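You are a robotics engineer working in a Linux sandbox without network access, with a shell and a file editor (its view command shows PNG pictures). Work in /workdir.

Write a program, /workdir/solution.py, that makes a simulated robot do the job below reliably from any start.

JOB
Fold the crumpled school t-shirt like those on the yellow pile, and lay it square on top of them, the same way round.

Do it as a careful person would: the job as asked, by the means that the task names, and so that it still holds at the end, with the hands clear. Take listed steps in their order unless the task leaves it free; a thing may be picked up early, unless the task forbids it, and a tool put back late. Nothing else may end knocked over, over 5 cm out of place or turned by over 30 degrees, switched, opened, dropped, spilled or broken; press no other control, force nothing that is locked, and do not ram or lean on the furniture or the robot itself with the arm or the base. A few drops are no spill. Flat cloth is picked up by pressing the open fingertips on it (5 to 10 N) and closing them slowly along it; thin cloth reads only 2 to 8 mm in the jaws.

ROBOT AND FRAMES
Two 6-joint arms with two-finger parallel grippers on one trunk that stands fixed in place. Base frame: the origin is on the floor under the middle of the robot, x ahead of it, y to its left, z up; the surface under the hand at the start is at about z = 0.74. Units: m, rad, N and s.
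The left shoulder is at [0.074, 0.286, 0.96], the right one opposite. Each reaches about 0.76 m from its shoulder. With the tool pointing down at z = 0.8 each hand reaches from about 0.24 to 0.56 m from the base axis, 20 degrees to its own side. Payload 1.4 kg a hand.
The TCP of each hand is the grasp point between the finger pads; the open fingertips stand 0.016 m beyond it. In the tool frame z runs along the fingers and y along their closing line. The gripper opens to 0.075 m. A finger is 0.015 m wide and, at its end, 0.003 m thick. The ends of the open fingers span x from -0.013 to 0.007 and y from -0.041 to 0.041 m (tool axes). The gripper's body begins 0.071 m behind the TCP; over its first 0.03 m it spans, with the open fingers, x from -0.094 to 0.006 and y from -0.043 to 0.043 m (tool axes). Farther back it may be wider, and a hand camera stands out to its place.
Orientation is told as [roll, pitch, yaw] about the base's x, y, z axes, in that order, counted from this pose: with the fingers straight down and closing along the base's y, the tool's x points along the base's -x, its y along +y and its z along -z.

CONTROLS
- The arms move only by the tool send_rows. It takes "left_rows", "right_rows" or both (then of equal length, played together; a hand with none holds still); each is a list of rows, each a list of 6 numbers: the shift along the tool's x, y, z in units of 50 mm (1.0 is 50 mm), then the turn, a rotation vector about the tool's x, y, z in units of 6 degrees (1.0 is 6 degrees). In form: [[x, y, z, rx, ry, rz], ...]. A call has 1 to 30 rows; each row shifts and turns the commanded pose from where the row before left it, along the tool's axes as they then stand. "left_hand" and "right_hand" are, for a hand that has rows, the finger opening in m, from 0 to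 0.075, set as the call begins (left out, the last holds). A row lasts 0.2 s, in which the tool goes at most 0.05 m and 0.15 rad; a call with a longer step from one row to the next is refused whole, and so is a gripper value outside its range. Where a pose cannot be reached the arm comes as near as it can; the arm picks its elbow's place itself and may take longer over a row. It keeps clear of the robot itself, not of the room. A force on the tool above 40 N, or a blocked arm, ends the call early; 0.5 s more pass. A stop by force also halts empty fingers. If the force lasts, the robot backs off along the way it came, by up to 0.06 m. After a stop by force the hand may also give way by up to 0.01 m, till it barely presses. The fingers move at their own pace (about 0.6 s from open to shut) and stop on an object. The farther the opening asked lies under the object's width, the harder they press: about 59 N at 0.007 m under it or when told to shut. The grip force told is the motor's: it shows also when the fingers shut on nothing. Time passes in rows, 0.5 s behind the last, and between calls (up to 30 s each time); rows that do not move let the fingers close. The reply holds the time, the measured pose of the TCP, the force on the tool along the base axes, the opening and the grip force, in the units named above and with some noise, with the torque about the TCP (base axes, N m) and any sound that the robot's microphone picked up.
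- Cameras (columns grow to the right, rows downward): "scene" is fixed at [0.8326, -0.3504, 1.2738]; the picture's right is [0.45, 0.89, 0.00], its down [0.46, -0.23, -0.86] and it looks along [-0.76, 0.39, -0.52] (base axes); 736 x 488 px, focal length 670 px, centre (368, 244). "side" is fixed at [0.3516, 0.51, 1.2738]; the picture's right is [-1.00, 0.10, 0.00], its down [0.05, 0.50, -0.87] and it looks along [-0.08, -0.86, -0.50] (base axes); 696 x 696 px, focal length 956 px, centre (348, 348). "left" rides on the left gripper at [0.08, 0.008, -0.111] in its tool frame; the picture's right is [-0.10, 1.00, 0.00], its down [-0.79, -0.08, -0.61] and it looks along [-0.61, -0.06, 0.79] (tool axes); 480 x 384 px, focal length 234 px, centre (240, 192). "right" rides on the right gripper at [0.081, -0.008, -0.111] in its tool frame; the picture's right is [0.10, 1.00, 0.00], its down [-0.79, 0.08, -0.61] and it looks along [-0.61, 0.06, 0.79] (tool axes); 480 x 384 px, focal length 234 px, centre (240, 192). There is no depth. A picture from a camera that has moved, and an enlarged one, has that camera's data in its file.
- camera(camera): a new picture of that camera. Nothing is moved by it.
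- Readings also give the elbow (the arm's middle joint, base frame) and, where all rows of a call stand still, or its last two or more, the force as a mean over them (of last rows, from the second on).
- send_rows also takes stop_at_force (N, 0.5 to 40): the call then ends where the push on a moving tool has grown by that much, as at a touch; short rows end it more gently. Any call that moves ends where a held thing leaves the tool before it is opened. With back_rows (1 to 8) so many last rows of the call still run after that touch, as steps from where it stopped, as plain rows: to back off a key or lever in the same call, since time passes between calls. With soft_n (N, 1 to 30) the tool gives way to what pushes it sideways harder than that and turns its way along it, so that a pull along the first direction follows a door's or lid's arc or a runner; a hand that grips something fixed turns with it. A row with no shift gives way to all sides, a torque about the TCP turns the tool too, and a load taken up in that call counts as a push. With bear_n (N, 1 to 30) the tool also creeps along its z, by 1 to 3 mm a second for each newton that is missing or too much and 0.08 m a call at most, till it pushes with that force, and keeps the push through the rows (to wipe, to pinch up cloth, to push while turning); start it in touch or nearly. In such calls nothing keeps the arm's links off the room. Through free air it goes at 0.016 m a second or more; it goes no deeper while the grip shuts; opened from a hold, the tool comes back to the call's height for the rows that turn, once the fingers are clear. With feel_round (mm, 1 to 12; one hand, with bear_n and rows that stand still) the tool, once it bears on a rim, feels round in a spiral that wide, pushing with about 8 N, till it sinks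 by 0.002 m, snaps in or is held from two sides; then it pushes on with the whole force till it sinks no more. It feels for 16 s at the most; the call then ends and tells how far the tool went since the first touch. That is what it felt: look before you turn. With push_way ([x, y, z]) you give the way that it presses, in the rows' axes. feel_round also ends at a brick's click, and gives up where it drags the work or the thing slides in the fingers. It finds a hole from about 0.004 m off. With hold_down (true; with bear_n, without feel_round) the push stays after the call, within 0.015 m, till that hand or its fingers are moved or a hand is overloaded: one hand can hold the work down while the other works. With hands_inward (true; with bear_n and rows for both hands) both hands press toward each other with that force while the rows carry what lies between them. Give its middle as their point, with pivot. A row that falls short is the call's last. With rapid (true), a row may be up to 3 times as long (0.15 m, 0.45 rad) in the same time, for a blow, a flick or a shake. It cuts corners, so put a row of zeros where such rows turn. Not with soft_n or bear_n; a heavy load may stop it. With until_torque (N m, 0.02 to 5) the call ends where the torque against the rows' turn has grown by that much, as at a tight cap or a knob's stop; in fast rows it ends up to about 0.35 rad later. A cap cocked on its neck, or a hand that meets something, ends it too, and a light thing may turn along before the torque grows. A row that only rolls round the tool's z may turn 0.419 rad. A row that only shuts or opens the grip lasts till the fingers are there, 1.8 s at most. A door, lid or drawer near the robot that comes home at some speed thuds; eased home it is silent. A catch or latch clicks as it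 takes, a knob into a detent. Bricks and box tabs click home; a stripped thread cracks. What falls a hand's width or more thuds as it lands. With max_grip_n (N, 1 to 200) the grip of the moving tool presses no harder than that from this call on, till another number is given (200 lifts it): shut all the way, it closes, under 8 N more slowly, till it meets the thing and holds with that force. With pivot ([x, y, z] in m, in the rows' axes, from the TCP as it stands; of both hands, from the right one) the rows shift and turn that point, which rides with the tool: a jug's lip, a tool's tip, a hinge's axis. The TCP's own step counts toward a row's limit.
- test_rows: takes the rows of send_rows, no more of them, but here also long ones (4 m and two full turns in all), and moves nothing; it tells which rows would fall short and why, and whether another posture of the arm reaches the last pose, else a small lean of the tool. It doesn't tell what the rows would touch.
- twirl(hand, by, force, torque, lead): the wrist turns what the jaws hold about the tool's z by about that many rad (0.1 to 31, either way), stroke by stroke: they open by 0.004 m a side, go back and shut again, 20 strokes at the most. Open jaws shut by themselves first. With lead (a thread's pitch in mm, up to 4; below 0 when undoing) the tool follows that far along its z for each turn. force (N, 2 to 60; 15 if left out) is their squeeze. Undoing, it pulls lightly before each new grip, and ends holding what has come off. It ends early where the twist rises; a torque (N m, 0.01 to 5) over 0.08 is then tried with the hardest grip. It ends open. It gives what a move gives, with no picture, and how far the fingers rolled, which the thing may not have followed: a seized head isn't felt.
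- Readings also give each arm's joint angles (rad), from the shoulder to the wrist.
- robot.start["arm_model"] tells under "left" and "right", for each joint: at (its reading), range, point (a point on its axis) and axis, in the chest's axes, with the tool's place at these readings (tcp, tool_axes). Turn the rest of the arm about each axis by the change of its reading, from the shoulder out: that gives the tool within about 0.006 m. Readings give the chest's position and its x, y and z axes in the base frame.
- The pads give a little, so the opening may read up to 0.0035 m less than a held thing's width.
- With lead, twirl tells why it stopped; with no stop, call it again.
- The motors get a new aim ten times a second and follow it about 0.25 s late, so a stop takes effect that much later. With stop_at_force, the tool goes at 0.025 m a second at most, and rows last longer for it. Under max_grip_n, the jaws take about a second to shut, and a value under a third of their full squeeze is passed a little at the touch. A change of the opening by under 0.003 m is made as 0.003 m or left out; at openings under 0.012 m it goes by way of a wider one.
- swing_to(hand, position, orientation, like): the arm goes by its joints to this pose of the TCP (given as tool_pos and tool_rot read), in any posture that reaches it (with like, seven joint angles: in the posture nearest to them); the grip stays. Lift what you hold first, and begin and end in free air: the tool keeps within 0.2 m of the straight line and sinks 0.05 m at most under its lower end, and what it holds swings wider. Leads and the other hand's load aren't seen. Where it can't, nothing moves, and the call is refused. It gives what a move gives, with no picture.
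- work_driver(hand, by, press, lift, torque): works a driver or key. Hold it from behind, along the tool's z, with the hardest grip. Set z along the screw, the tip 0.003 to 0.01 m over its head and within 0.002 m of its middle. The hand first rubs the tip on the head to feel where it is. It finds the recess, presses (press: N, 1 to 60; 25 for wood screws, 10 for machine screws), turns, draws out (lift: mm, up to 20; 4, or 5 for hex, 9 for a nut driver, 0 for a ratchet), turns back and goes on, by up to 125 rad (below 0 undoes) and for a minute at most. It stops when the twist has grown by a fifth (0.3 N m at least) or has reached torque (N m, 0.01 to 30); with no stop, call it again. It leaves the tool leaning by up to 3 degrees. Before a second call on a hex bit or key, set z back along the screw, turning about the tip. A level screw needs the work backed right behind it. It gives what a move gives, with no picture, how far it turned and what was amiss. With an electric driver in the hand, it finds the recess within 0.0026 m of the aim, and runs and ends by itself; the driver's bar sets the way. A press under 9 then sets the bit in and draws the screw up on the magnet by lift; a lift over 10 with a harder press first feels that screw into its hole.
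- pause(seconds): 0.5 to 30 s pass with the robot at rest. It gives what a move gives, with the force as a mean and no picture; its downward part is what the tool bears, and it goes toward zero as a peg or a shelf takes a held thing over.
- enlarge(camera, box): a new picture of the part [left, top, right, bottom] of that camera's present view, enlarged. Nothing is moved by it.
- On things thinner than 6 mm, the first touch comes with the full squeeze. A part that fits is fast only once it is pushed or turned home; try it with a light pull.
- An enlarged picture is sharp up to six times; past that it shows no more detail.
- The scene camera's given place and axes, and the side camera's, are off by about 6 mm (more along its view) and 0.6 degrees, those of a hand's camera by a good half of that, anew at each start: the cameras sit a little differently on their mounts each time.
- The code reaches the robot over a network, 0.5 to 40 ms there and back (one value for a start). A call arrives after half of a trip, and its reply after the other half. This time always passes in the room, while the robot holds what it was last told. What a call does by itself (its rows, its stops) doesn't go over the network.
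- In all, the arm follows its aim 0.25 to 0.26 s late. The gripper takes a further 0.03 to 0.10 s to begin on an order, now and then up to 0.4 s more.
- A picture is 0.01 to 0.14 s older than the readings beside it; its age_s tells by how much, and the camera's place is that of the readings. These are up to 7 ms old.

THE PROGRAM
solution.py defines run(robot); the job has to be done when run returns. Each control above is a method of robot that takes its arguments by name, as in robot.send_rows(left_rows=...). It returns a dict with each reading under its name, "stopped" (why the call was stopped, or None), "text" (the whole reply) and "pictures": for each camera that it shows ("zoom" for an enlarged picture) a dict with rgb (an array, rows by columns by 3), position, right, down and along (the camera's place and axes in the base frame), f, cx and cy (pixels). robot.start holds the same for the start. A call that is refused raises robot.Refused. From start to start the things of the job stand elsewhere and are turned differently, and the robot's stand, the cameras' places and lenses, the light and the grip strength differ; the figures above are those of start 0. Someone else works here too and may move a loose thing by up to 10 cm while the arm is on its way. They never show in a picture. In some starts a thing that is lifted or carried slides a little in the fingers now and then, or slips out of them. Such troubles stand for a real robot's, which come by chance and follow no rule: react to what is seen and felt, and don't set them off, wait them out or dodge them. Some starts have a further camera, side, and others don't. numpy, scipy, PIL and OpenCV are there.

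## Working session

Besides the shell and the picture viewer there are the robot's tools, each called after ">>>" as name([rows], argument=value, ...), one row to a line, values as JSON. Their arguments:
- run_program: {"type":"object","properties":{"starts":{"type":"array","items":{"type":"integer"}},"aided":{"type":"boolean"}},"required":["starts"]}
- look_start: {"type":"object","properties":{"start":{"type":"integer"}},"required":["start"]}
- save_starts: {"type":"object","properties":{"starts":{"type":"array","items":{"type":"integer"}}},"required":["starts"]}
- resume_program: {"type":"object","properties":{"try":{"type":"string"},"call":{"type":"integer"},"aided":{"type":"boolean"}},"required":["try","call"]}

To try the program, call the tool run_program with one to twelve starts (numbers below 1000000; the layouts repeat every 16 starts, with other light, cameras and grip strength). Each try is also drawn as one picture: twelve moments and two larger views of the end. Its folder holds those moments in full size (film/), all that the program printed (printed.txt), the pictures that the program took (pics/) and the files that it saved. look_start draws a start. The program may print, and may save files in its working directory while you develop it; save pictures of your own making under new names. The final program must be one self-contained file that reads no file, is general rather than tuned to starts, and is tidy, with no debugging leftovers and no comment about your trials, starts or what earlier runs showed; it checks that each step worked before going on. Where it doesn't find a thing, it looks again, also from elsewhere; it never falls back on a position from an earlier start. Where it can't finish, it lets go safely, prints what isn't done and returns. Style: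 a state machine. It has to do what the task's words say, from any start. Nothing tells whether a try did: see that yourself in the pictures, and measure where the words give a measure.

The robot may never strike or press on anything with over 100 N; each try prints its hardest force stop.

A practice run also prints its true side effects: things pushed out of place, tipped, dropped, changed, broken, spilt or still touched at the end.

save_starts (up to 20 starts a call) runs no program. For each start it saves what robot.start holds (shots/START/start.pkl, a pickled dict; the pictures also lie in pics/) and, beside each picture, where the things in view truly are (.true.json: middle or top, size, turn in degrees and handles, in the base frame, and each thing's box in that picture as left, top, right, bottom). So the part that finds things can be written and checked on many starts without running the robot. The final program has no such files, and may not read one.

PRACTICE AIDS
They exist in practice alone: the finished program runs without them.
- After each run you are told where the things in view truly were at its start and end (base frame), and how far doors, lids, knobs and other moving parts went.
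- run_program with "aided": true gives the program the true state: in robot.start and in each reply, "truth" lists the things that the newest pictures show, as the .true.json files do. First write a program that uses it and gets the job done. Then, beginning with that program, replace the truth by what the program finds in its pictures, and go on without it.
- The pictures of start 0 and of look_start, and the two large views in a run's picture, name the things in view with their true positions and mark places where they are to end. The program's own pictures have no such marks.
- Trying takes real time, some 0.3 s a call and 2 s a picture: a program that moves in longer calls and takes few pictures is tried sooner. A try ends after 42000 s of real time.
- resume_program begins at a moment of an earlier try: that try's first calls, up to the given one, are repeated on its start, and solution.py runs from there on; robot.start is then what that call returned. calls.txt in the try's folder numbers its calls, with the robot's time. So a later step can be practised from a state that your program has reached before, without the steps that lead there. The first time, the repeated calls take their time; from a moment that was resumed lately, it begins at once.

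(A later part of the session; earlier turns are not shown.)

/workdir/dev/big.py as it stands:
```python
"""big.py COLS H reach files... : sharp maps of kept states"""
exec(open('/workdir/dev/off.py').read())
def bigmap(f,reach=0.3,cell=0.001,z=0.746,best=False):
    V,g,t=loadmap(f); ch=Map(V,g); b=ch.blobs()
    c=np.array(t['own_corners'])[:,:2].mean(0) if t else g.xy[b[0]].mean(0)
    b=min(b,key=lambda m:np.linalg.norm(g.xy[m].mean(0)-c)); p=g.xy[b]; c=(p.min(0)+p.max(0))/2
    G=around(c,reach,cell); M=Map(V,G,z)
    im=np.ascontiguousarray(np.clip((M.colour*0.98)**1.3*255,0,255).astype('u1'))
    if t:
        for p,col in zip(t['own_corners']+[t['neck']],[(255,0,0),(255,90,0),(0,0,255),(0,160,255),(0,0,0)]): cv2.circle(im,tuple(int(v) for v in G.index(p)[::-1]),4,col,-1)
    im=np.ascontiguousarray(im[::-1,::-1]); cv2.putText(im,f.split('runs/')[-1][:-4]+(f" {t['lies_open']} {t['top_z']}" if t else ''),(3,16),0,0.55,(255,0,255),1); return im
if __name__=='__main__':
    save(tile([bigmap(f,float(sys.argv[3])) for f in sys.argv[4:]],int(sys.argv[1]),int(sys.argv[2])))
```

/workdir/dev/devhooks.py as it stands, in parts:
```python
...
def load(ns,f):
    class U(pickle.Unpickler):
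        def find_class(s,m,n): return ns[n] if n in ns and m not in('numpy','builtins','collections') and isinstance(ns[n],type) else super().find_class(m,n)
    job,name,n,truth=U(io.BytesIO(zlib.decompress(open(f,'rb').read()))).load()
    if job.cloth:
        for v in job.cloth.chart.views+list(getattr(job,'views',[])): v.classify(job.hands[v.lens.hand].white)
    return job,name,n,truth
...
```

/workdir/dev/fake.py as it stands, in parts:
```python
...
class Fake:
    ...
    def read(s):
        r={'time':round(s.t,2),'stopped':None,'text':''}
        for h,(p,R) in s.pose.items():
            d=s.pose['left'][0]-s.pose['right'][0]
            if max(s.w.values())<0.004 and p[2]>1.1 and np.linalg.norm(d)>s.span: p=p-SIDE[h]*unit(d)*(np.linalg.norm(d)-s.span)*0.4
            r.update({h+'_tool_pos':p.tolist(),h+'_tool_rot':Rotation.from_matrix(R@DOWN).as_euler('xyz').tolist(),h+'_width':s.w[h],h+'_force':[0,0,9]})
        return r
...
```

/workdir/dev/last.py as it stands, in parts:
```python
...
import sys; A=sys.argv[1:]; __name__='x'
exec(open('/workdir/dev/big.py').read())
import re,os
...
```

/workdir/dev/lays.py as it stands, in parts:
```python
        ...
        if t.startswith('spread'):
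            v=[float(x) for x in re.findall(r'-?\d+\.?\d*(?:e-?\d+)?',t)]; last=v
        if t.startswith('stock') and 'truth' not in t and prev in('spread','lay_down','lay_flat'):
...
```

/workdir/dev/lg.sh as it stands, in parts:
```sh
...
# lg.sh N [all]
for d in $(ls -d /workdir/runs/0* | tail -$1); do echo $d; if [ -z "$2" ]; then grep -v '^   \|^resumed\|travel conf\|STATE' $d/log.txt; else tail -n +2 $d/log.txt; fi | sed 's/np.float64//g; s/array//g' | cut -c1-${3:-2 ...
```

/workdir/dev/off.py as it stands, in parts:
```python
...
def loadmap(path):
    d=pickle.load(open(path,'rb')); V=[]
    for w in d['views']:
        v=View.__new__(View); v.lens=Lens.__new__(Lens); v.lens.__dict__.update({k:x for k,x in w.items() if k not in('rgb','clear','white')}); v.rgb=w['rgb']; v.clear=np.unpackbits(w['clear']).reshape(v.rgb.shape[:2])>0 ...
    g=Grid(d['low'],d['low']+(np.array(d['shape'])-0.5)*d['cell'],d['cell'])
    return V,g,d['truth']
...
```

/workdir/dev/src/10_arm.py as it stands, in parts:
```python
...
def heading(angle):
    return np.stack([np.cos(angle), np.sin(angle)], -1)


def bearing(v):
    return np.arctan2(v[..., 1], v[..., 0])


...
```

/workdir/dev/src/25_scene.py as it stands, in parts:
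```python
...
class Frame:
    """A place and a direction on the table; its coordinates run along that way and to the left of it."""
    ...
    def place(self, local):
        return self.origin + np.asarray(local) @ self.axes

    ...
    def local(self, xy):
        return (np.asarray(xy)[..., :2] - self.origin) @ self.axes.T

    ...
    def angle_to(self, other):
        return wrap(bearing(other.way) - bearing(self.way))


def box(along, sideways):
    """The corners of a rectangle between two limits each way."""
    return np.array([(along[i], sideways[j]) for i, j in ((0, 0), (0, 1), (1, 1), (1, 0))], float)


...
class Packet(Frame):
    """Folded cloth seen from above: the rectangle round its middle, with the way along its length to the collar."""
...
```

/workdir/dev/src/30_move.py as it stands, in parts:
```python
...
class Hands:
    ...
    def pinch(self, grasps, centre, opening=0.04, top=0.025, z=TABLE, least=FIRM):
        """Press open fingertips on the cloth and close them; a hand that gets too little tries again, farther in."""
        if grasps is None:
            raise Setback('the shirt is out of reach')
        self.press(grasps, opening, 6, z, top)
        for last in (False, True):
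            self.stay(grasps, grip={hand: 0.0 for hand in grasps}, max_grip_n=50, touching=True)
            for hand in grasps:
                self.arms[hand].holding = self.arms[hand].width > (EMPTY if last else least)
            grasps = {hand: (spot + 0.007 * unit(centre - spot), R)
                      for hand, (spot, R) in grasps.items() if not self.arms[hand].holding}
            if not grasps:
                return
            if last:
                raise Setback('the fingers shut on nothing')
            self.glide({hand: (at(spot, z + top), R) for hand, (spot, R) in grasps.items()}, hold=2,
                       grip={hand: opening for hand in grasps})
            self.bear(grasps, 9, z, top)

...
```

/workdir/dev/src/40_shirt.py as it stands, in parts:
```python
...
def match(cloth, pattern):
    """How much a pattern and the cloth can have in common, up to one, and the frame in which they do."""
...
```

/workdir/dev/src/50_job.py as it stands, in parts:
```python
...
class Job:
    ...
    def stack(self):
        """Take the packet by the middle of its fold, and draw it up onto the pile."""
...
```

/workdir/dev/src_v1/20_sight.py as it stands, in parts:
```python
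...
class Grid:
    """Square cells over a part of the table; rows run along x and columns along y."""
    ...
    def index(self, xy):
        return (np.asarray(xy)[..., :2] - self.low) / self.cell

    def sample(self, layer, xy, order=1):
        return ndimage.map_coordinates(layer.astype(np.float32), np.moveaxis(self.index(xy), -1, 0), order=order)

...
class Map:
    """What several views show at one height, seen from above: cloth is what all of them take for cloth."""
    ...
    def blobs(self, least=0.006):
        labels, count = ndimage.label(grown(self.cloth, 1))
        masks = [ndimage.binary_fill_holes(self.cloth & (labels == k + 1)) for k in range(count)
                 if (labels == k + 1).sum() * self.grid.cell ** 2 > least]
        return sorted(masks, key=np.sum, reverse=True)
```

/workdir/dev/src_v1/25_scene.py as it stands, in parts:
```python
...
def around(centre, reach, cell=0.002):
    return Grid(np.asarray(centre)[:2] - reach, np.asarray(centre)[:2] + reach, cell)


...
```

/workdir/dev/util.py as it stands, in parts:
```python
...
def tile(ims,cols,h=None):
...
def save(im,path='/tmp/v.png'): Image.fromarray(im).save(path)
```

View /tmp/v.png

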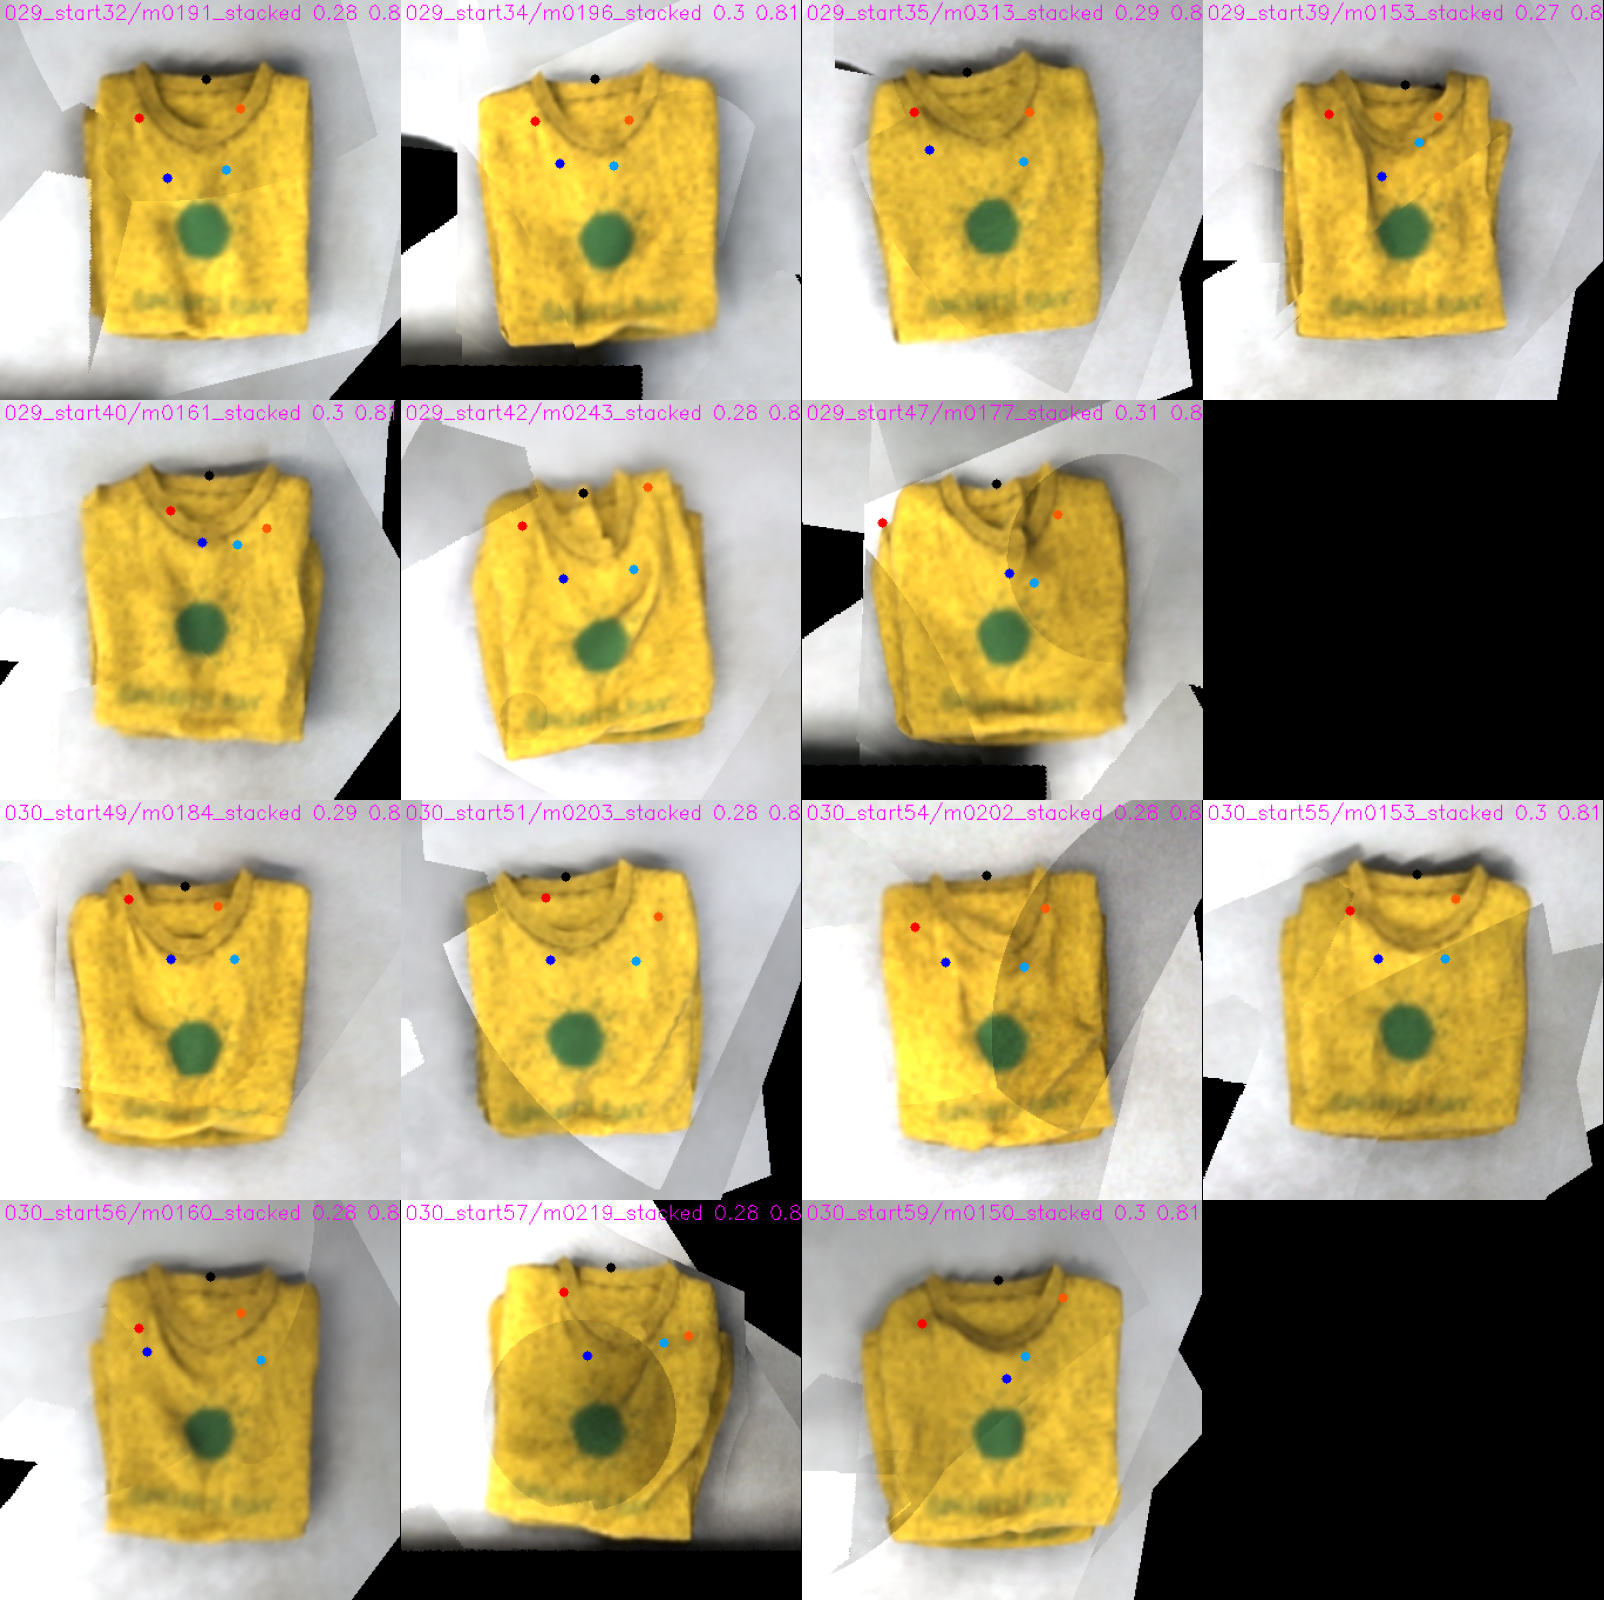

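```bash
cd /workdir; cat > /tmp/strips.py <<'E'
import sys; A=sys.argv[1:]; __name__='x'
exec(open('/workdir/dev/big.py').read())
ims=[]
for d in sorted(sum((glob.glob(f'/workdir/runs/{r}_*') for r in A),[])):
    for f in sorted(glob.glob(d+'/m*_packet.pkl')):
        V,g,t=loadmap(f)
        if t['lies_open']<0.4: continue
        neck=np.array(t['neck'][:2]); c=np.array(t['centre'][:2])
        G=around(c,0.3,0.0015); M=Map(V,G,0.75); b=M.blobs(); b=min(b,key=lambda m:np.linalg.norm(G.xy[m].mean(0)-c))
        P=Packet(G,b,None,0.76)
        if P.local(neck)[0]<0: P.way*=-1
        o=P.local(G.xy[b]); x0=-P.length/2
        prof=[]
        for x in (0.02,0.06,0.12,0.2,0.28,0.36):
            s=o[np.abs(o[:,0]-x0-x)<0.005,1]; prof.append((int(s.max()*1000),int(s.min()*1000)))
        print(f[14:-11],'L%.3f W%.3f full %.3f over %.3f'%(P.length,P.width,P.fullness,P.overhang),[a-b for a,b in prof],'mid',[(a+b)//2 for a,b in prof],'neck',(P.local(neck)*1000).round())
        H=Grid((-0.24,-0.12),(0.24,0.12),0.001); pts=P.place(H.xy)
        im=np.stack([G.sample(M.colour[...,k],pts) for k in range(3)],-1)
        im=np.ascontiguousarray(np.clip((im*0.98)**1.3*255,0,255).astype('u1'))
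        for p,col in zip(t['own_corners']+[t['neck']],[(255,0,0),(255,90,0),(0,0,255),(0,160,255),(0,0,0)]): cv2.circle(im,tuple(int(v) for v in H.index(P.local(p))[::-1]),4,col,-1)
        im=np.ascontiguousarray(im[::-1,::-1]); cv2.putText(im,f[14:-11],(3,16),0,0.5,(255,0,255),1); ims.append(im)
save(tile(ims,8,420))
E
python /tmp/strips.py 029 030
```

```text
029_start28/m0103 L0.419 W0.181 full 0.999 over 0.011 [173, 177, 182, 182, 182, 185] mid [1, -2, -1, -1, -1, 2] neck [210.   2.]
029_start32/m0139 L0.427 W0.169 full 1.002 over 0.011 [169, 169, 166, 167, 171, 170] mid [-2, -2, 0, 0, -1, 2] neck [211.  -3.]
029_start34/m0136 L0.420 W0.182 full 1.001 over 0.011 [179, 184, 183, 179, 177, 183] mid [2, 2, 0, -1, -1, -1] neck [209.  -0.]
029_start35/m0220 L0.413 W0.173 full 0.997 over 0.009 [164, 176, 176, 173, 170, 173] mid [7, 2, -1, -1, 0, 0] neck [208.  10.]
029_start37/m0151 L0.417 W0.164 full 0.979 over 0.019 [159, 157, 152, 158, 161, 172] mid [-1, 2, 7, 5, -1, -2] neck [208.   3.]
029_start37/m0257 L0.418 W0.161 full 0.988 over 0.014 [163, 161, 149, 156, 159, 165] mid [6, 5, -4, -2, -3, -1] neck [208.  -0.]
029_start39/m0102 L0.413 W0.163 full 0.997 over 0.011 [164, 162, 167, 167, 158, 160] mid [-1, 1, 0, 1, -1, -2] neck [190. -18.]
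029_start40/m0107 L0.414 W0.175 full 0.985 over 0.013 [179, 182, 179, 169, 164, 171] mid [-1, -2, -1, 3, 5, -3] neck [203. -17.]
029_start42/m0150 L0.420 W0.173 full 0.997 over 0.010 [180, 181, 176, 173, 167, 166] mid [-1, -3, 0, 0, 2, 1] neck [210.  -3.]
029_start47/m0115 L0.415 W0.187 full 0.993 over 0.014 [198, 195, 188, 182, 185, 180] mid [5, 0, 1, -2, -1, -2] neck [206.  11.]
030_start49/m0133 L0.422 W0.176 full 1.000 over 0.012 [174, 174, 174, 177, 175, 177] mid [1, -2, -2, -1, 1, 0] neck [207.   6.]
030_start50/m0161 L0.426 W0.178 full 0.999 over 0.009 [180, 181, 180, 175, 174, 176] mid [1, 0, 0, 0, -1, -2] neck [213.  -3.]
030_start51/m0151 L0.421 W0.171 full 1.001 over 0.011 [165, 167, 172, 173, 170, 172] mid [0, 0, 0, 0, 1, -3] neck [209.   9.]
030_start54/m0138 L0.420 W0.174 full 1.001 over 0.011 [176, 176, 172, 173, 175, 176] mid [0, 0, 0, 0, -2, 1] neck [210.  -1.]
030_start55/m0101 L0.421 W0.185 full 0.996 over 0.014 [185, 183, 187, 189, 183, 178] mid [0, -1, -1, -1, -1, 4] neck [208. -10.]
030_start56/m0097 L0.409 W0.166 full 1.000 over 0.009 [158, 163, 165, 166, 167, 166] mid [-3, -1, 0, 1, 0, -1] neck [206.   9.]
030_start57/m0121 L0.418 W0.169 full 0.995 over 0.012 [153, 163, 169, 170, 169, 171] mid [-5, -2, -1, 1, 0, -2] neck [206.  -0.]
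030_start59/m0098 L0.417 W0.178 full 1.000 over 0.010 [180, 180, 178, 173, 174, 184] mid [0, -3, -1, 0, 1, 2] neck [209. -13.]
030_start60/m0098 L0.420 W0.181 full 0.995 over 0.011 [194, 187, 183, 179, 177, 172] mid [-1, 3, 2, -2, -2, -4] neck [212.   5.]
```

View /tmp/v.png

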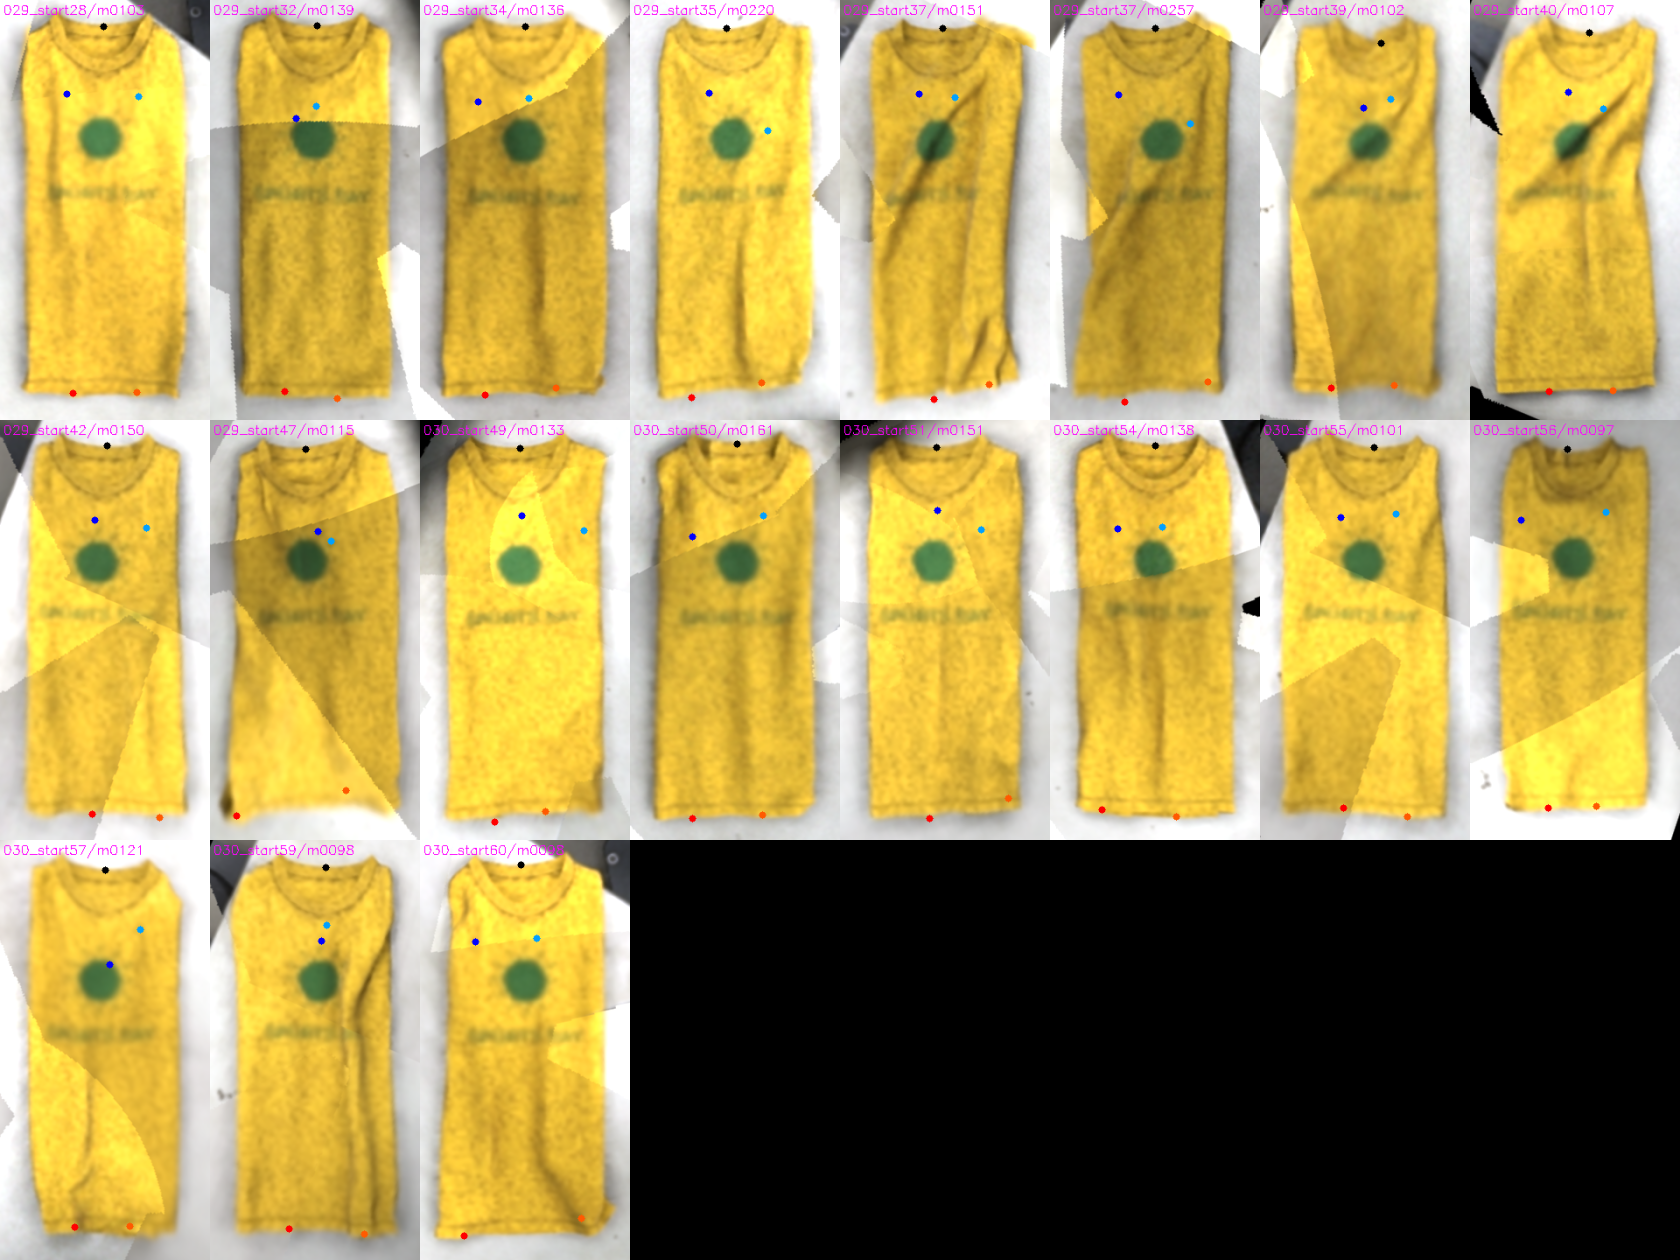

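```bash
cd /workdir; cat > /tmp/drag.py <<'E'
import sys; A=sys.argv[1:]; __name__='x'
exec(open('/workdir/dev/big.py').read())
import re,ast
def nums(s): return [float(x) for x in re.findall(r'-?\d+\.?\d*(?:e-?\d+)?',s)]
def pose(t):
    c=np.array(t['corners'])[:,:2]; ctr=np.array(t['centre'][:2]); n=np.array(t['neck'][:2])
    return ctr,bearing(n-ctr)
rows=[]
for d in sorted(sum((glob.glob(f'/workdir/runs/{r}_*') for r in A),[])):
    L=open(d+'/log.txt').read().split('\n'); pk=None
    for i,l in enumerate(L):
        m=re.match(r'\[(\d+) .*?\] (\w+) (.*)',l)
        if not m: continue
        if m[2]=='packet' and 'truth' not in l: pk=nums(m[3]); pkn=int(m[1])
        if m[2]=='packet' and 'truth' in l: box=ast.literal_eval(l[l.index('{'):])
        if m[2]=='pile': pl=nums(m[3])
        if m[2]=='stack':
            st=nums(m[3]); hand=m[3].split()[0]
            nxt=[x for x in L[i:] if '] on pile' in x or 'stacked truth' in x][:2]
            if len(nxt)<2 or 0.77 not in box: continue
            n2=int(re.match(r'\[(\d+)',nxt[1])[1])
            t0=pickle.load(open(f'{d}/m{pkn:04d}_packet.pkl','rb'))['truth']; t1=pickle.load(open(f'{d}/m{n2:04d}_stacked.pkl','rb'))['truth']
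            B=Frame(box[0.77][:2],heading(np.radians(box[0.77][2]+90)))
            P=Frame(pk[:2],pk[2:4]); PL=Frame(pl[:2],pl[2:4])
            c0,a0=pose(t0); c1,a1=pose(t1); ab=bearing(B.way)
            spot=np.array(st[3:5]); goal=np.array(st[5:7])
            on=nums(nxt[0].split('shift')[1])
            cs0=P.local(np.array(t0['corners'])); cs1=B.local(np.array(t1['corners']))
            f0=cs0[np.argsort(cs0[:,0])[:2]]; f1=cs1[np.argsort(cs1[:,0])[:2]]
            fa=lambda f:np.degrees(np.arctan2(-(f[np.argmax(f[:,1])]-f[np.argmin(f[:,1])])[0],np.ptp(f[:,1])))
            print(d[14:].ljust(12),'pile err %3d %4.1f'%(B.local(PL.origin)[1]*1000,np.degrees(B.angle_to(PL))),'| pk lat %3d ang %5.1f'%(B.local(P.origin)[1]*1000,np.degrees(B.angle_to(P))),'ctr-in-pk %3d'%(P.local(c0)[1]*1000),'foldmid %3d'%(f0[:,1].mean()*1000),'| yaw %4d lean %4d %4d'%tuple(np.degrees(st[:3])),'| dAng %5.1f ctr %3d foldmid %3d foldang %5.1f->%5.1f'%(np.degrees(a1-ab-(a0-bearing(P.way))),B.local(c1)[1]*1000,f1[:,1].mean()*1000,fa(f0),fa(f1)),'| seen ang %5.1f'%-np.degrees(on[2]),'shift',(np.array(on[:2])*1000).astype(int))
E
python /tmp/drag.py 028 029 030; grep -h "\] second " runs/029_*/log.txt runs/030_*/log.txt | sed 's/.*second//'
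```

```text
028_start16  pile err   1 -1.0 | pk lat  -1 ang  -4.5 ctr-in-pk  -1 foldmid   2 | yaw    6 lean  -93    0 | dAng -10.8 ctr -12 foldmid   4 foldang   1.9-> -6.7 | seen ang  -7.0 shift [-2 17]
028_start17  pile err   3  2.5 | pk lat  12 ang   7.5 ctr-in-pk   8 foldmid  21 | yaw   42 lean  -81    5 | dAng   6.7 ctr  23 foldmid  24 foldang -18.4-> -6.5 | seen ang   1.0 shift [ 19 -10]
028_start22  pile err   0 -1.0 | pk lat  -7 ang  -2.5 ctr-in-pk   3 foldmid   5 | yaw    8 lean  -91    0 | dAng  -2.5 ctr   7 foldmid   8 foldang  -3.4-> -1.7 | seen ang   1.0 shift [-1 -4]
028_start23  pile err   0  2.5 | pk lat  10 ang   0.5 ctr-in-pk   1 foldmid  -2 | yaw    6 lean  -88    0 | dAng   2.9 ctr  -3 foldmid -12 foldang  -0.8->  2.4 | seen ang  -1.0 shift [-2  7]
028_start24  pile err   0  2.5 | pk lat   7 ang   0.5 ctr-in-pk   1 foldmid   0 | yaw   12 lean  -88    0 | dAng  -3.6 ctr   2 foldmid   1 foldang  -3.2-> -2.0 | seen ang  -7.0 shift [-4 -2]
028_start25  pile err   5  0.5 | pk lat   9 ang  -4.0 ctr-in-pk   4 foldmid   0 | yaw    3 lean   86    0 | dAng -11.5 ctr  -4 foldmid   5 foldang  -0.1->-10.7 | seen ang -11.0 shift [ 9 13]
029_start28  pile err   0 -0.4 | pk lat 239 ang   0.8 ctr-in-pk   5 foldmid   7 | yaw    8 lean   46   10 | dAng -21.0 ctr  58 foldmid 146 foldang  -0.7->-19.8 | seen ang   3.0 shift [-9 47]
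029_start32  pile err   2  0.7 | pk lat  19 ang   0.8 ctr-in-pk   1 foldmid   2 | yaw    5 lean  -88    0 | dAng  -6.1 ctr  -3 foldmid   0 foldang  -1.5-> -4.7 | seen ang  -5.0 shift [-2  9]
029_start34  pile err   1  0.6 | pk lat  -1 ang  -2.4 ctr-in-pk   1 foldmid  -3 | yaw    6 lean  -91    0 | dAng   6.5 ctr   5 foldmid  -8 foldang   1.1->  9.4 | seen ang   9.1 shift [12 -8]
029_start35  pile err   0  0.1 | pk lat   6 ang   6.2 ctr-in-pk   4 foldmid   6 | yaw   11 lean  -82    2 | dAng   5.8 ctr  16 foldmid   8 foldang  -3.0->  5.1 | seen ang   6.0 shift [  1 -13]
029_start39  pile err   1  0.3 | pk lat   3 ang   1.9 ctr-in-pk  -3 foldmid  -1 | yaw    6 lean  -87    0 | dAng  -0.8 ctr  -3 foldmid   1 foldang  -1.3-> -3.0 | seen ang  -4.0 shift [9 7]
029_start40  pile err   1 -0.9 | pk lat   8 ang   2.3 ctr-in-pk  -1 foldmid   3 | yaw   10 lean  -84    0 | dAng -13.3 ctr -13 foldmid   8 foldang  -3.1->-14.7 | seen ang -12.0 shift [-2 13]
029_start42  pile err   0  0.1 | pk lat  -1 ang   0.3 ctr-in-pk   0 foldmid   2 | yaw   69 lean  -73   12 | dAng  17.4 ctr  23 foldmid   1 foldang   0.3-> 18.3 | seen ang  14.0 shift [  5 -18]
029_start47  pile err   0  0.5 | pk lat   2 ang   4.5 ctr-in-pk  -1 foldmid  -6 | yaw    4 lean  -84    0 | dAng  10.1 ctr   8 foldmid -12 foldang   1.7-> 13.1 | seen ang  13.1 shift [ 10 -11]
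030_start49  pile err   1  0.2 | pk lat  -9 ang   3.8 ctr-in-pk   2 foldmid   3 | yaw   48 lean  -70   11 | dAng  -2.5 ctr   2 foldmid   8 foldang  -2.2-> -3.4 | seen ang  -1.0 shift [10  3]
030_start51  pile err   0 -0.4 | pk lat -13 ang   3.6 ctr-in-pk   2 foldmid   5 | yaw   25 lean  -85    2 | dAng   6.0 ctr  10 foldmid   4 foldang  -4.0->  2.3 | seen ang   5.0 shift [-1 -8]
030_start54  pile err   1  0.4 | pk lat  -2 ang  -0.2 ctr-in-pk   3 foldmid   4 | yaw    7 lean  -89    0 | dAng   5.2 ctr  11 foldmid   0 foldang  -4.9->  2.3 | seen ang   4.0 shift [-6 -5]
030_start55  pile err   0  0.7 | pk lat  -4 ang  -1.1 ctr-in-pk   0 foldmid   3 | yaw    6 lean  -90    0 | dAng  -2.7 ctr   0 foldmid   6 foldang  -1.4-> -2.5 | seen ang  -2.0 shift [13  1]
030_start56  pile err   0  0.0 | pk lat  -1 ang   4.7 ctr-in-pk   4 foldmid   0 | yaw   10 lean  -84    0 | dAng -12.9 ctr  -5 foldmid   1 foldang  -0.6-> -6.2 | seen ang -10.0 shift [-7  8]
030_start57  pile err   1  0.5 | pk lat  -4 ang   4.0 ctr-in-pk   3 foldmid   1 | yaw    4 lean   95    0 | dAng  -9.0 ctr  -7 foldmid   6 foldang  -1.8->-10.6 | seen ang  -9.1 shift [-11  11]
030_start59  pile err   1  0.7 | pk lat   0 ang   0.5 ctr-in-pk   0 foldmid   0 | yaw    7 lean  -88    0 | dAng  -0.4 ctr   1 foldmid  -2 foldang   0.3->  4.0 | seen ang  -0.0 shift [17 -1]
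 [0.433 0.265] [-0.188 -0.982] [0.105 0.095] [0.076 0.087] 0.008
 [0.45 0.19] [-0.367 -0.93 ] [0.096 0.086] [0.073 0.082] 0.009
 [0.513 0.204] [-0.495 -0.869] [0.09  0.094] [0.088 0.085] 0.01
 [ 0.607 -0.031] [-0.68  -0.733] [0.094 0.074] [-0.076 -0.096] 0.018
 [ 0.505 -0.213] [-0.511  0.86 ] [0.078 0.079] [-0.091 -0.09 ] 0.008
 [ 0.509 -0.21 ] [-0.504  0.864] [0.089 0.091] [-0.084 -0.083] 0.008
 [ 0.502 -0.209] [-0.496  0.868] [0.093 0.086] [-0.075 -0.081] 0.024
 [ 0.443 -0.168] [-0.343  0.939] [0.087 0.102] [-0.091 -0.077] 0.006
 [ 0.441 -0.191] [-0.363  0.932] [0.076 0.086] [-0.094 -0.084] 0.011
 [0.441 0.19 ] [-0.337 -0.942] [0.078 0.099] [0.101 0.08 ] 0.01
 [ 0.485 -0.242] [-0.561  0.828] [0.105 0.073] [-0.065 -0.097] 0.011
 [0.504 0.206] [-0.488 -0.873] [0.079 0.091] [0.094 0.083] 0.01
 [ 0.581 -0.193] [-0.884  0.468] [0.089 0.078] [-0.081 -0.093] 0.007
 [0.449 0.18 ] [-0.359 -0.933] [0.098 0.09 ] [0.075 0.082] 0.008
 [ 0.43  -0.198] [-0.339  0.941] [0.08  0.102] [-0.098 -0.076] 0.006
 [ 0.292 -0.093] [0.952 0.305] [0.094 0.087] [0.072 0.079] 0.008
 [0.608 0.032] [-0.7    0.714] [0.093 0.076] [0.072 0.089] 0.015
 [ 0.449 -0.188] [-0.359  0.933] [0.083 0.106] [-0.097 -0.074] 0.012
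 [0.427 0.26 ] [-0.168 -0.986] [0.084 0.098] [0.096 0.083] 0.008
```

```bash
cd /workdir; cat > /tmp/drag2.py <<'E'
import sys; A=sys.argv[1:]; __name__='x'
exec(open('/workdir/dev/big.py').read())
import re,ast
def nums(s): return [float(x) for x in re.findall(r'-?\d+\.?\d*(?:e-?\d+)?',s)]
for d in sorted(sum((glob.glob(f'/workdir/runs/{r}_*') for r in A),[])):
    L=open(d+'/log.txt').read().split('\n'); pk=None
    for i,l in enumerate(L):
        m=re.match(r'\[(\d+) .*?\] (\w+) (.*)',l)
        if not m: continue
        if m[2]=='packet' and 'truth' not in l: pk=nums(m[3]); pkn=int(m[1])
        if m[2]=='packet' and 'truth' in l: box=ast.literal_eval(l[l.index('{'):])
        if m[2]=='pile': pl=nums(m[3])
        if m[2]=='stack' and 0.77 in box:
            st=nums(m[3]); B=Frame(box[0.77][:2],heading(np.radians(box[0.77][2]+90)))
            nxt=[x for x in L[i:] if 'stacked truth' in x][:1]
            mv=(np.array(ast.literal_eval(nxt[0][nxt[0].index('{'):])[0.77][:2])-B.origin)*1000 if nxt else None
            tips=[]
            for x in L[i+1:i+12]:
                if 'STATE' in x: break
                if 'bear_n' in x or 'max_grip' in x:
                    t=nums(x[x.index('tip'):]); tips.append((int(B.local(t[:2])[0]*1000),round(t[2],3),t[6:9],t[9]))
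            print(d[14:].ljust(12),'pile org %d len %d top %.3f'%(B.local(pl[:2])[0]*1000,pl[5]*1000,pl[4]),'spot %d'%(B.local(st[3:5])[0]*1000),'moved',mv,tips[-2:])
E
python /tmp/drag2.py 026 028 029 030
```

```text
026_start0   pile org -3 len 208 top 0.777 spot -338 moved [0. 0.] [(148, 0.743, [-0.8, -0.5, 5.7], 0.0403), (151, 0.743, [2.2, -2.6, 6.1], 0.003)]
026_start15  pile org -6 len 210 top 0.774 spot -289 moved [0. 0.] [(152, 0.743, [-2.1, -0.8, 5.1], 0.04), (156, 0.743, [-3.8, 1.5, 5.7], 0.003)]
026_start2   pile org -7 len 211 top 0.776 spot -290 moved [-2.  0.] [(141, 0.744, [-1.2, -0.2, 3.5], 0.0394), (139, 0.744, [0.9, -0.3, 5.0], 0.0032)]
026_start7   pile org -4 len 204 top 0.774 spot -388 moved [-1.  0.] [(145, 0.744, [0.2, -0.4, 1.3], 0.0396), (143, 0.743, [3.1, -1.2, 4.0], 0.0029)]
026_start8   pile org -4 len 208 top 0.775 spot -389 moved [-9.  1.] [(153, 0.748, [-0.4, -0.9, 5.3], 0.0394), (153, 0.744, [-2.7, -0.3, 1.4], 0.002)]
028_start16  pile org -4 len 208 top 0.774 spot -338 moved [0. 0.] [(148, 0.743, [2.1, -1.7, 7.3], 0.0394), (153, 0.743, [-0.6, 1.1, 4.9], 0.003)]
028_start17  pile org -3 len 206 top 0.776 spot -1023 moved [0. 0.] [(162, 0.747, [-3.3, 2.1, 4.3], 0.0398), (164, 0.747, [-1.1, 0.7, 4.8], 0.0022)]
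028_start22  pile org -6 len 206 top 0.777 spot -560 moved [-2.  0.] [(144, 0.745, [-4.0, 1.7, 3.0], 0.0398), (143, 0.744, [3.9, -2.7, 4.0], 0.0035)]
028_start23  pile org -7 len 208 top 0.775 spot -388 moved [-6.  1.] [(150, 0.744, [-3.9, 2.1, 2.8], 0.0396), (153, 0.743, [3.4, -0.5, 1.2], 0.003)]
028_start24  pile org -4 len 208 top 0.776 spot -389 moved [0. 0.] [(149, 0.744, [-3.8, -0.5, 5.7], 0.0403), (153, 0.745, [-0.7, -0.2, 5.7], 0.0034)]
028_start25  pile org -4 len 212 top 0.773 spot -295 moved [-1.  0.] [(143, 0.745, [0.7, 0.4, 5.8], 0.0399), (144, 0.746, [-1.7, -0.9, 6.8], 0.0046)]
029_start28  pile org -6 len 207 top 0.774 spot 256 moved [10. -8.] [(-2, 0.752, [-3.4, -1.8, 8.4], 0.0601), (-3, 0.751, [5.3, 2.9, 9.1], 0.0025)]
029_start32  pile org -3 len 209 top 0.776 spot -337 moved [-4.  0.] [(157, 0.743, [-4.0, 1.9, 6.2], 0.0398), (162, 0.743, [-2.3, 0.2, 3.9], 0.003)]
029_start34  pile org -3 len 208 top 0.776 spot -289 moved [-1.  0.] [(144, 0.743, [2.8, -2.1, 4.6], 0.0397), (149, 0.743, [-2.5, 0.8, 4.4], 0.0034)]
029_start35  pile org -5 len 212 top 0.774 spot -630 moved [-5.  0.] [(143, 0.748, [-2.1, 3.1, 3.7], 0.0402), (145, 0.747, [-2.2, 4.3, 3.7], 0.0038)]
029_start37  pile org -2 len 210 top 0.777 spot -994 moved None [(134, 0.774, [0.3, 5.8, 25.6], 0.0407), (127, 0.776, [-5.6, 6.1, 23.5], 0.0)]
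029_start37  pile org 2 len 215 top 0.776 spot -1039 moved None [(147, 0.763, [2.6, 3.0, 21.1], 0.04), (135, 0.763, [-0.3, 2.4, 21.8], 0.0)]
029_start39  pile org -5 len 207 top 0.777 spot -388 moved [-1.  0.] [(144, 0.743, [-1.2, 0.5, 3.8], 0.04), (147, 0.743, [-1.4, -0.6, 5.0], 0.004)]
029_start40  pile org -4 len 208 top 0.777 spot -360 moved [0. 0.] [(150, 0.743, [-3.9, -0.5, 4.2], 0.0399), (154, 0.743, [-2.2, 1.1, 4.1], 0.0027)]
029_start42  pile org -3 len 204 top 0.778 spot -1136 moved [0. 0.] [(151, 0.758, [-3.0, 2.9, 7.1], 0.0398), (151, 0.754, [3.3, -1.2, 4.0], 0.0042)]
029_start47  pile org -5 len 207 top 0.775 spot -290 moved [-2.  1.] [(141, 0.743, [3.5, -1.7, 3.8], 0.0398), (141, 0.743, [-0.1, -1.1, 4.2], 0.0037)]
030_start49  pile org -3 len 207 top 0.775 spot -908 moved [-4.  0.] [(154, 0.747, [-6.6, 5.7, 6.2], 0.0397), (155, 0.748, [1.4, 0.8, 5.5], 0.0035)]
030_start50  pile org -5 len 211 top 0.773 spot -289 moved None [(143, 0.743, [-2.3, 0.9, 6.5], 0.0393), (147, 0.743, [-0.5, 0.3, 7.9], 0.0027)]
030_start51  pile org -7 len 211 top 0.776 spot -806 moved [-1.  0.] [(157, 0.748, [2.0, -2.1, 5.7], 0.0399), (161, 0.749, [-5.0, 4.5, 4.8], 0.0036)]
030_start54  pile org -6 len 206 top 0.779 spot -561 moved [0. 0.] [(146, 0.744, [-5.4, 2.3, 3.8], 0.0399), (149, 0.744, [-4.1, 1.6, 3.8], 0.0025)]
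030_start55  pile org -6 len 207 top 0.776 spot -388 moved [-1.  0.] [(145, 0.742, [-6.2, 1.2, 4.0], 0.0396), (148, 0.742, [-3.1, 1.0, 4.7], 0.0033)]
030_start56  pile org -5 len 207 top 0.777 spot -389 moved [-1.  0.] [(145, 0.742, [-0.3, -0.7, 4.3], 0.0398), (146, 0.743, [5.5, -1.5, 3.9], 0.0032)]
030_start57  pile org -5 len 211 top 0.774 spot -295 moved [0. 0.] [(144, 0.744, [-2.1, -0.5, 6.5], 0.0398), (147, 0.744, [-1.5, 0.1, 6.7], 0.0022)]
030_start59  pile org -4 len 208 top 0.776 spot -388 moved [0. 0.] [(149, 0.743, [-3.5, 0.4, 5.0], 0.0396), (155, 0.743, [0.7, -0.3, 3.7], 0.0029)]
```

```bash
cd /workdir
cp /tmp/strips.py /tmp/drag.py /tmp/drag2.py dev/
python - <<'E'
import glob,re
for d in sorted(glob.glob('runs/029_*')+glob.glob('runs/030_*')):
    out=[]
    for l in open(d+'/log.txt'):
        m=re.match(r'\[(\d+) .*?\] (packet|on pile) (.*)',l)
        if not m or 'truth' in l: continue
        n=[float(x) for x in re.findall(r'-?\d+\.?\d*(?:e-?\d+)?',m[3])]
        if m[2]=='packet': out.append('L%d W%d f%d o%d b%d'%(n[4]*1000,n[5]*1000,n[6]*1000,n[7]*1000,n[9]*1000))
        else: out.append('PILE e%d m%d'%(n[-2]*1000,n[-1]*1000))
    if out: print(d[5:],' | '.join(out[:9]))
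E
cat dev/build.py dev/dryall.sh; cat dev/ed.py
```

```text
029_start28 L424 W183 f999 o13 b3 | L217 W198 f996 o11 b-3 | L215 W197 f997 o11 b-2 | L216 W200 f997 o10 b-1 | PILE e-53 m54 | PILE e53 m50 | PILE e-70 m80 | PILE e87 m74 | PILE e-35 m37
029_start32 L430 W171 f1000 o11 b1 | L221 W182 f997 o11 b1 | L222 W179 f1000 o11 b1 | PILE e87 m19 | PILE e35 m9
029_start34 L423 W184 f1000 o10 b-1 | L221 W200 f996 o11 b-2 | L214 W197 f999 o9 b-2 | L215 W197 f998 o10 b-3 | PILE e-158 m32 | PILE e-70 m13
029_start35 L420 W176 f996 o10 b1 | L222 W193 f999 o13 b2 | L222 W187 f1000 o11 b3 | L224 W188 f999 o12 b2 | PILE e-105 m25 | PILE e-105 m25 | PILE e-87 m19 | PILE e-87 m20 | PILE e-87 m20
029_start37 L422 W165 f975 o23 b10 | L424 W163 f982 o13 b-9 | L216 W183 f982 o13 b-4 | L216 W196 f974 o10 b-11 | L217 W195 f976 o13 b-12 | L209 W186 f969 o10 b-7
029_start39 L418 W162 f997 o10 b-5 | L217 W175 f1004 o11 b-7 | L214 W180 f999 o12 b-12 | PILE e70 m19 | PILE e-18 m2
029_start40 L415 W178 f985 o12 b4 | L228 W186 f990 o15 b6 | L222 W189 f988 o10 b-3 | PILE e210 m36 | PILE e70 m13
029_start42 L425 W175 f998 o10 b9 | L222 W188 f993 o10 b7 | L209 W187 f990 o8 b3 | L211 W188 f988 o10 b5 | PILE e-245 m45 | PILE e-158 m33 | PILE e-140 m22 | PILE e-140 m18 | PILE e-123 m19
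029_start47 L422 W190 f991 o14 b6 | L221 W204 f987 o13 b2 | L213 W208 f980 o14 b0 | PILE e-228 m40 | PILE e-105 m27 | PILE e-53 m15
030_start49 L426 W178 f1000 o12 b6 | L215 W196 f992 o12 b5 | L213 W196 f994 o12 b-3 | L212 W197 f989 o11 b-2 | PILE e12 m71
030_start50 L429 W179 f999 o10 b-5 | L221 W187 f998 o11 b-6 | L218 W188 f998 o9 b-7
030_start51 L425 W172 f1000 o10 b13 | L225 W187 f990 o9 b15 | L218 W186 f997 o10 b15 | PILE e18 m69 | PILE e4 m66
030_start54 L425 W177 f1000 o10 b-1 | L219 W194 f992 o10 b4 | L223 W189 f989 o10 b3 | L224 W193 f990 o8 b1 | PILE e15 m98 | PILE e17 m88
030_start55 L426 W187 f994 o13 b1 | L215 W201 f984 o13 b0 | L213 W204 f980 o12 b-3 | PILE e17 m80 | PILE e15 m56
030_start56 L412 W167 f997 o9 b4 | L223 W176 f999 o10 b6 | L223 W179 f991 o13 b-9 | L223 W180 f991 o15 b-9 | PILE e29 m71 | PILE e11 m67
030_start57 L421 W171 f993 o11 b7 | L224 W187 f988 o9 b11 | L225 W180 f995 o10 b5 | L223 W183 f994 o10 b6 | PILE e33 m92 | PILE e24 m124 | PILE e30 m101 | PILE e37 m90 | PILE e45 m85
030_start59 L423 W179 f1000 o10 b-5 | L222 W207 f976 o12 b-3 | L214 W208 f985 o13 b-3 | PILE e17 m96 | PILE e12 m81
030_start60 L424 W183 f994 o11 b-2 | L220 W198 f973 o15 b-6 | L216 W199 f986 o13 b-1 | L217 W198 f986 o12 b-1 | L217 W197 f986 o13 b-2 | L217 W198 f985 o12 b-2 | L217 W197 f986 o12 b-2 | L217 W197 f986 o13 b-1 | L217 W197 f985 o12 b-1
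#!/usr/bin/env python3
"""build.py [final] [exp.py]: concatenates src into solution.py"""
import sys,glob,re
src=''.join(open(f).read().rstrip('\n')+'\n\n' for f in sorted(glob.glob('/workdir/dev/src/*.py'))).rstrip('\n')+'\n'
if 'final' in sys.argv:
    src=''.join(l for l in src.splitlines(True) if not l.rstrip().endswith('# DEV'))
else:
    src+="\nimport sys; sys.path.insert(0,'/workdir/dev')\nimport devhooks; devhooks.install(globals())\n"
    for a in sys.argv[1:]: src+=open(a).read()
open('/workdir/solution.py','w').write(src)
compile(src,'solution.py','exec')
#!/bin/bash
export OMP_NUM_THREADS=1 OPENBLAS_NUM_THREADS=1
echo $@ | tr ' ' '\n' | xargs -P2 -I{} sh -c 'python /workdir/dev/fake.py {} > /tmp/fake_{}.out 2>&1'
for s in $@; do echo "== $s: $(grep -c BAD /tmp/fake_$s.out) bad, $(grep -c ARMS /tmp/fake_$s.out) arms; $(tail -2 /tmp/fake_$s.out | tr '\n' ' ')"; grep -E 'SETBACK|PATH|Error' /tmp/fake_start$s/log.txt | grep -v "'scene'" | sed 's/survey take_tip start_afresh trail trail spread take_corners spread//' | cut -c1-250; done
def sub(name,*pairs):
    p=[f for f in __import__('glob').glob('/workdir/dev/src/*.py') if name in f.split('/')[-1]][0] if '/' not in name else name
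    s=open(p).read()
    for a,b in zip(pairs[::2],pairs[1::2]):
        if isinstance(a,tuple):
            i=s.index(a[0]); j=s.index(a[1],i) if a[1] else len(s); s=s[:i]+b+s[j:]
        else:
            assert s.count(a)==1,(s.count(a),a); s=s.replace(a,b)
    open(p,'w').write(s)
```

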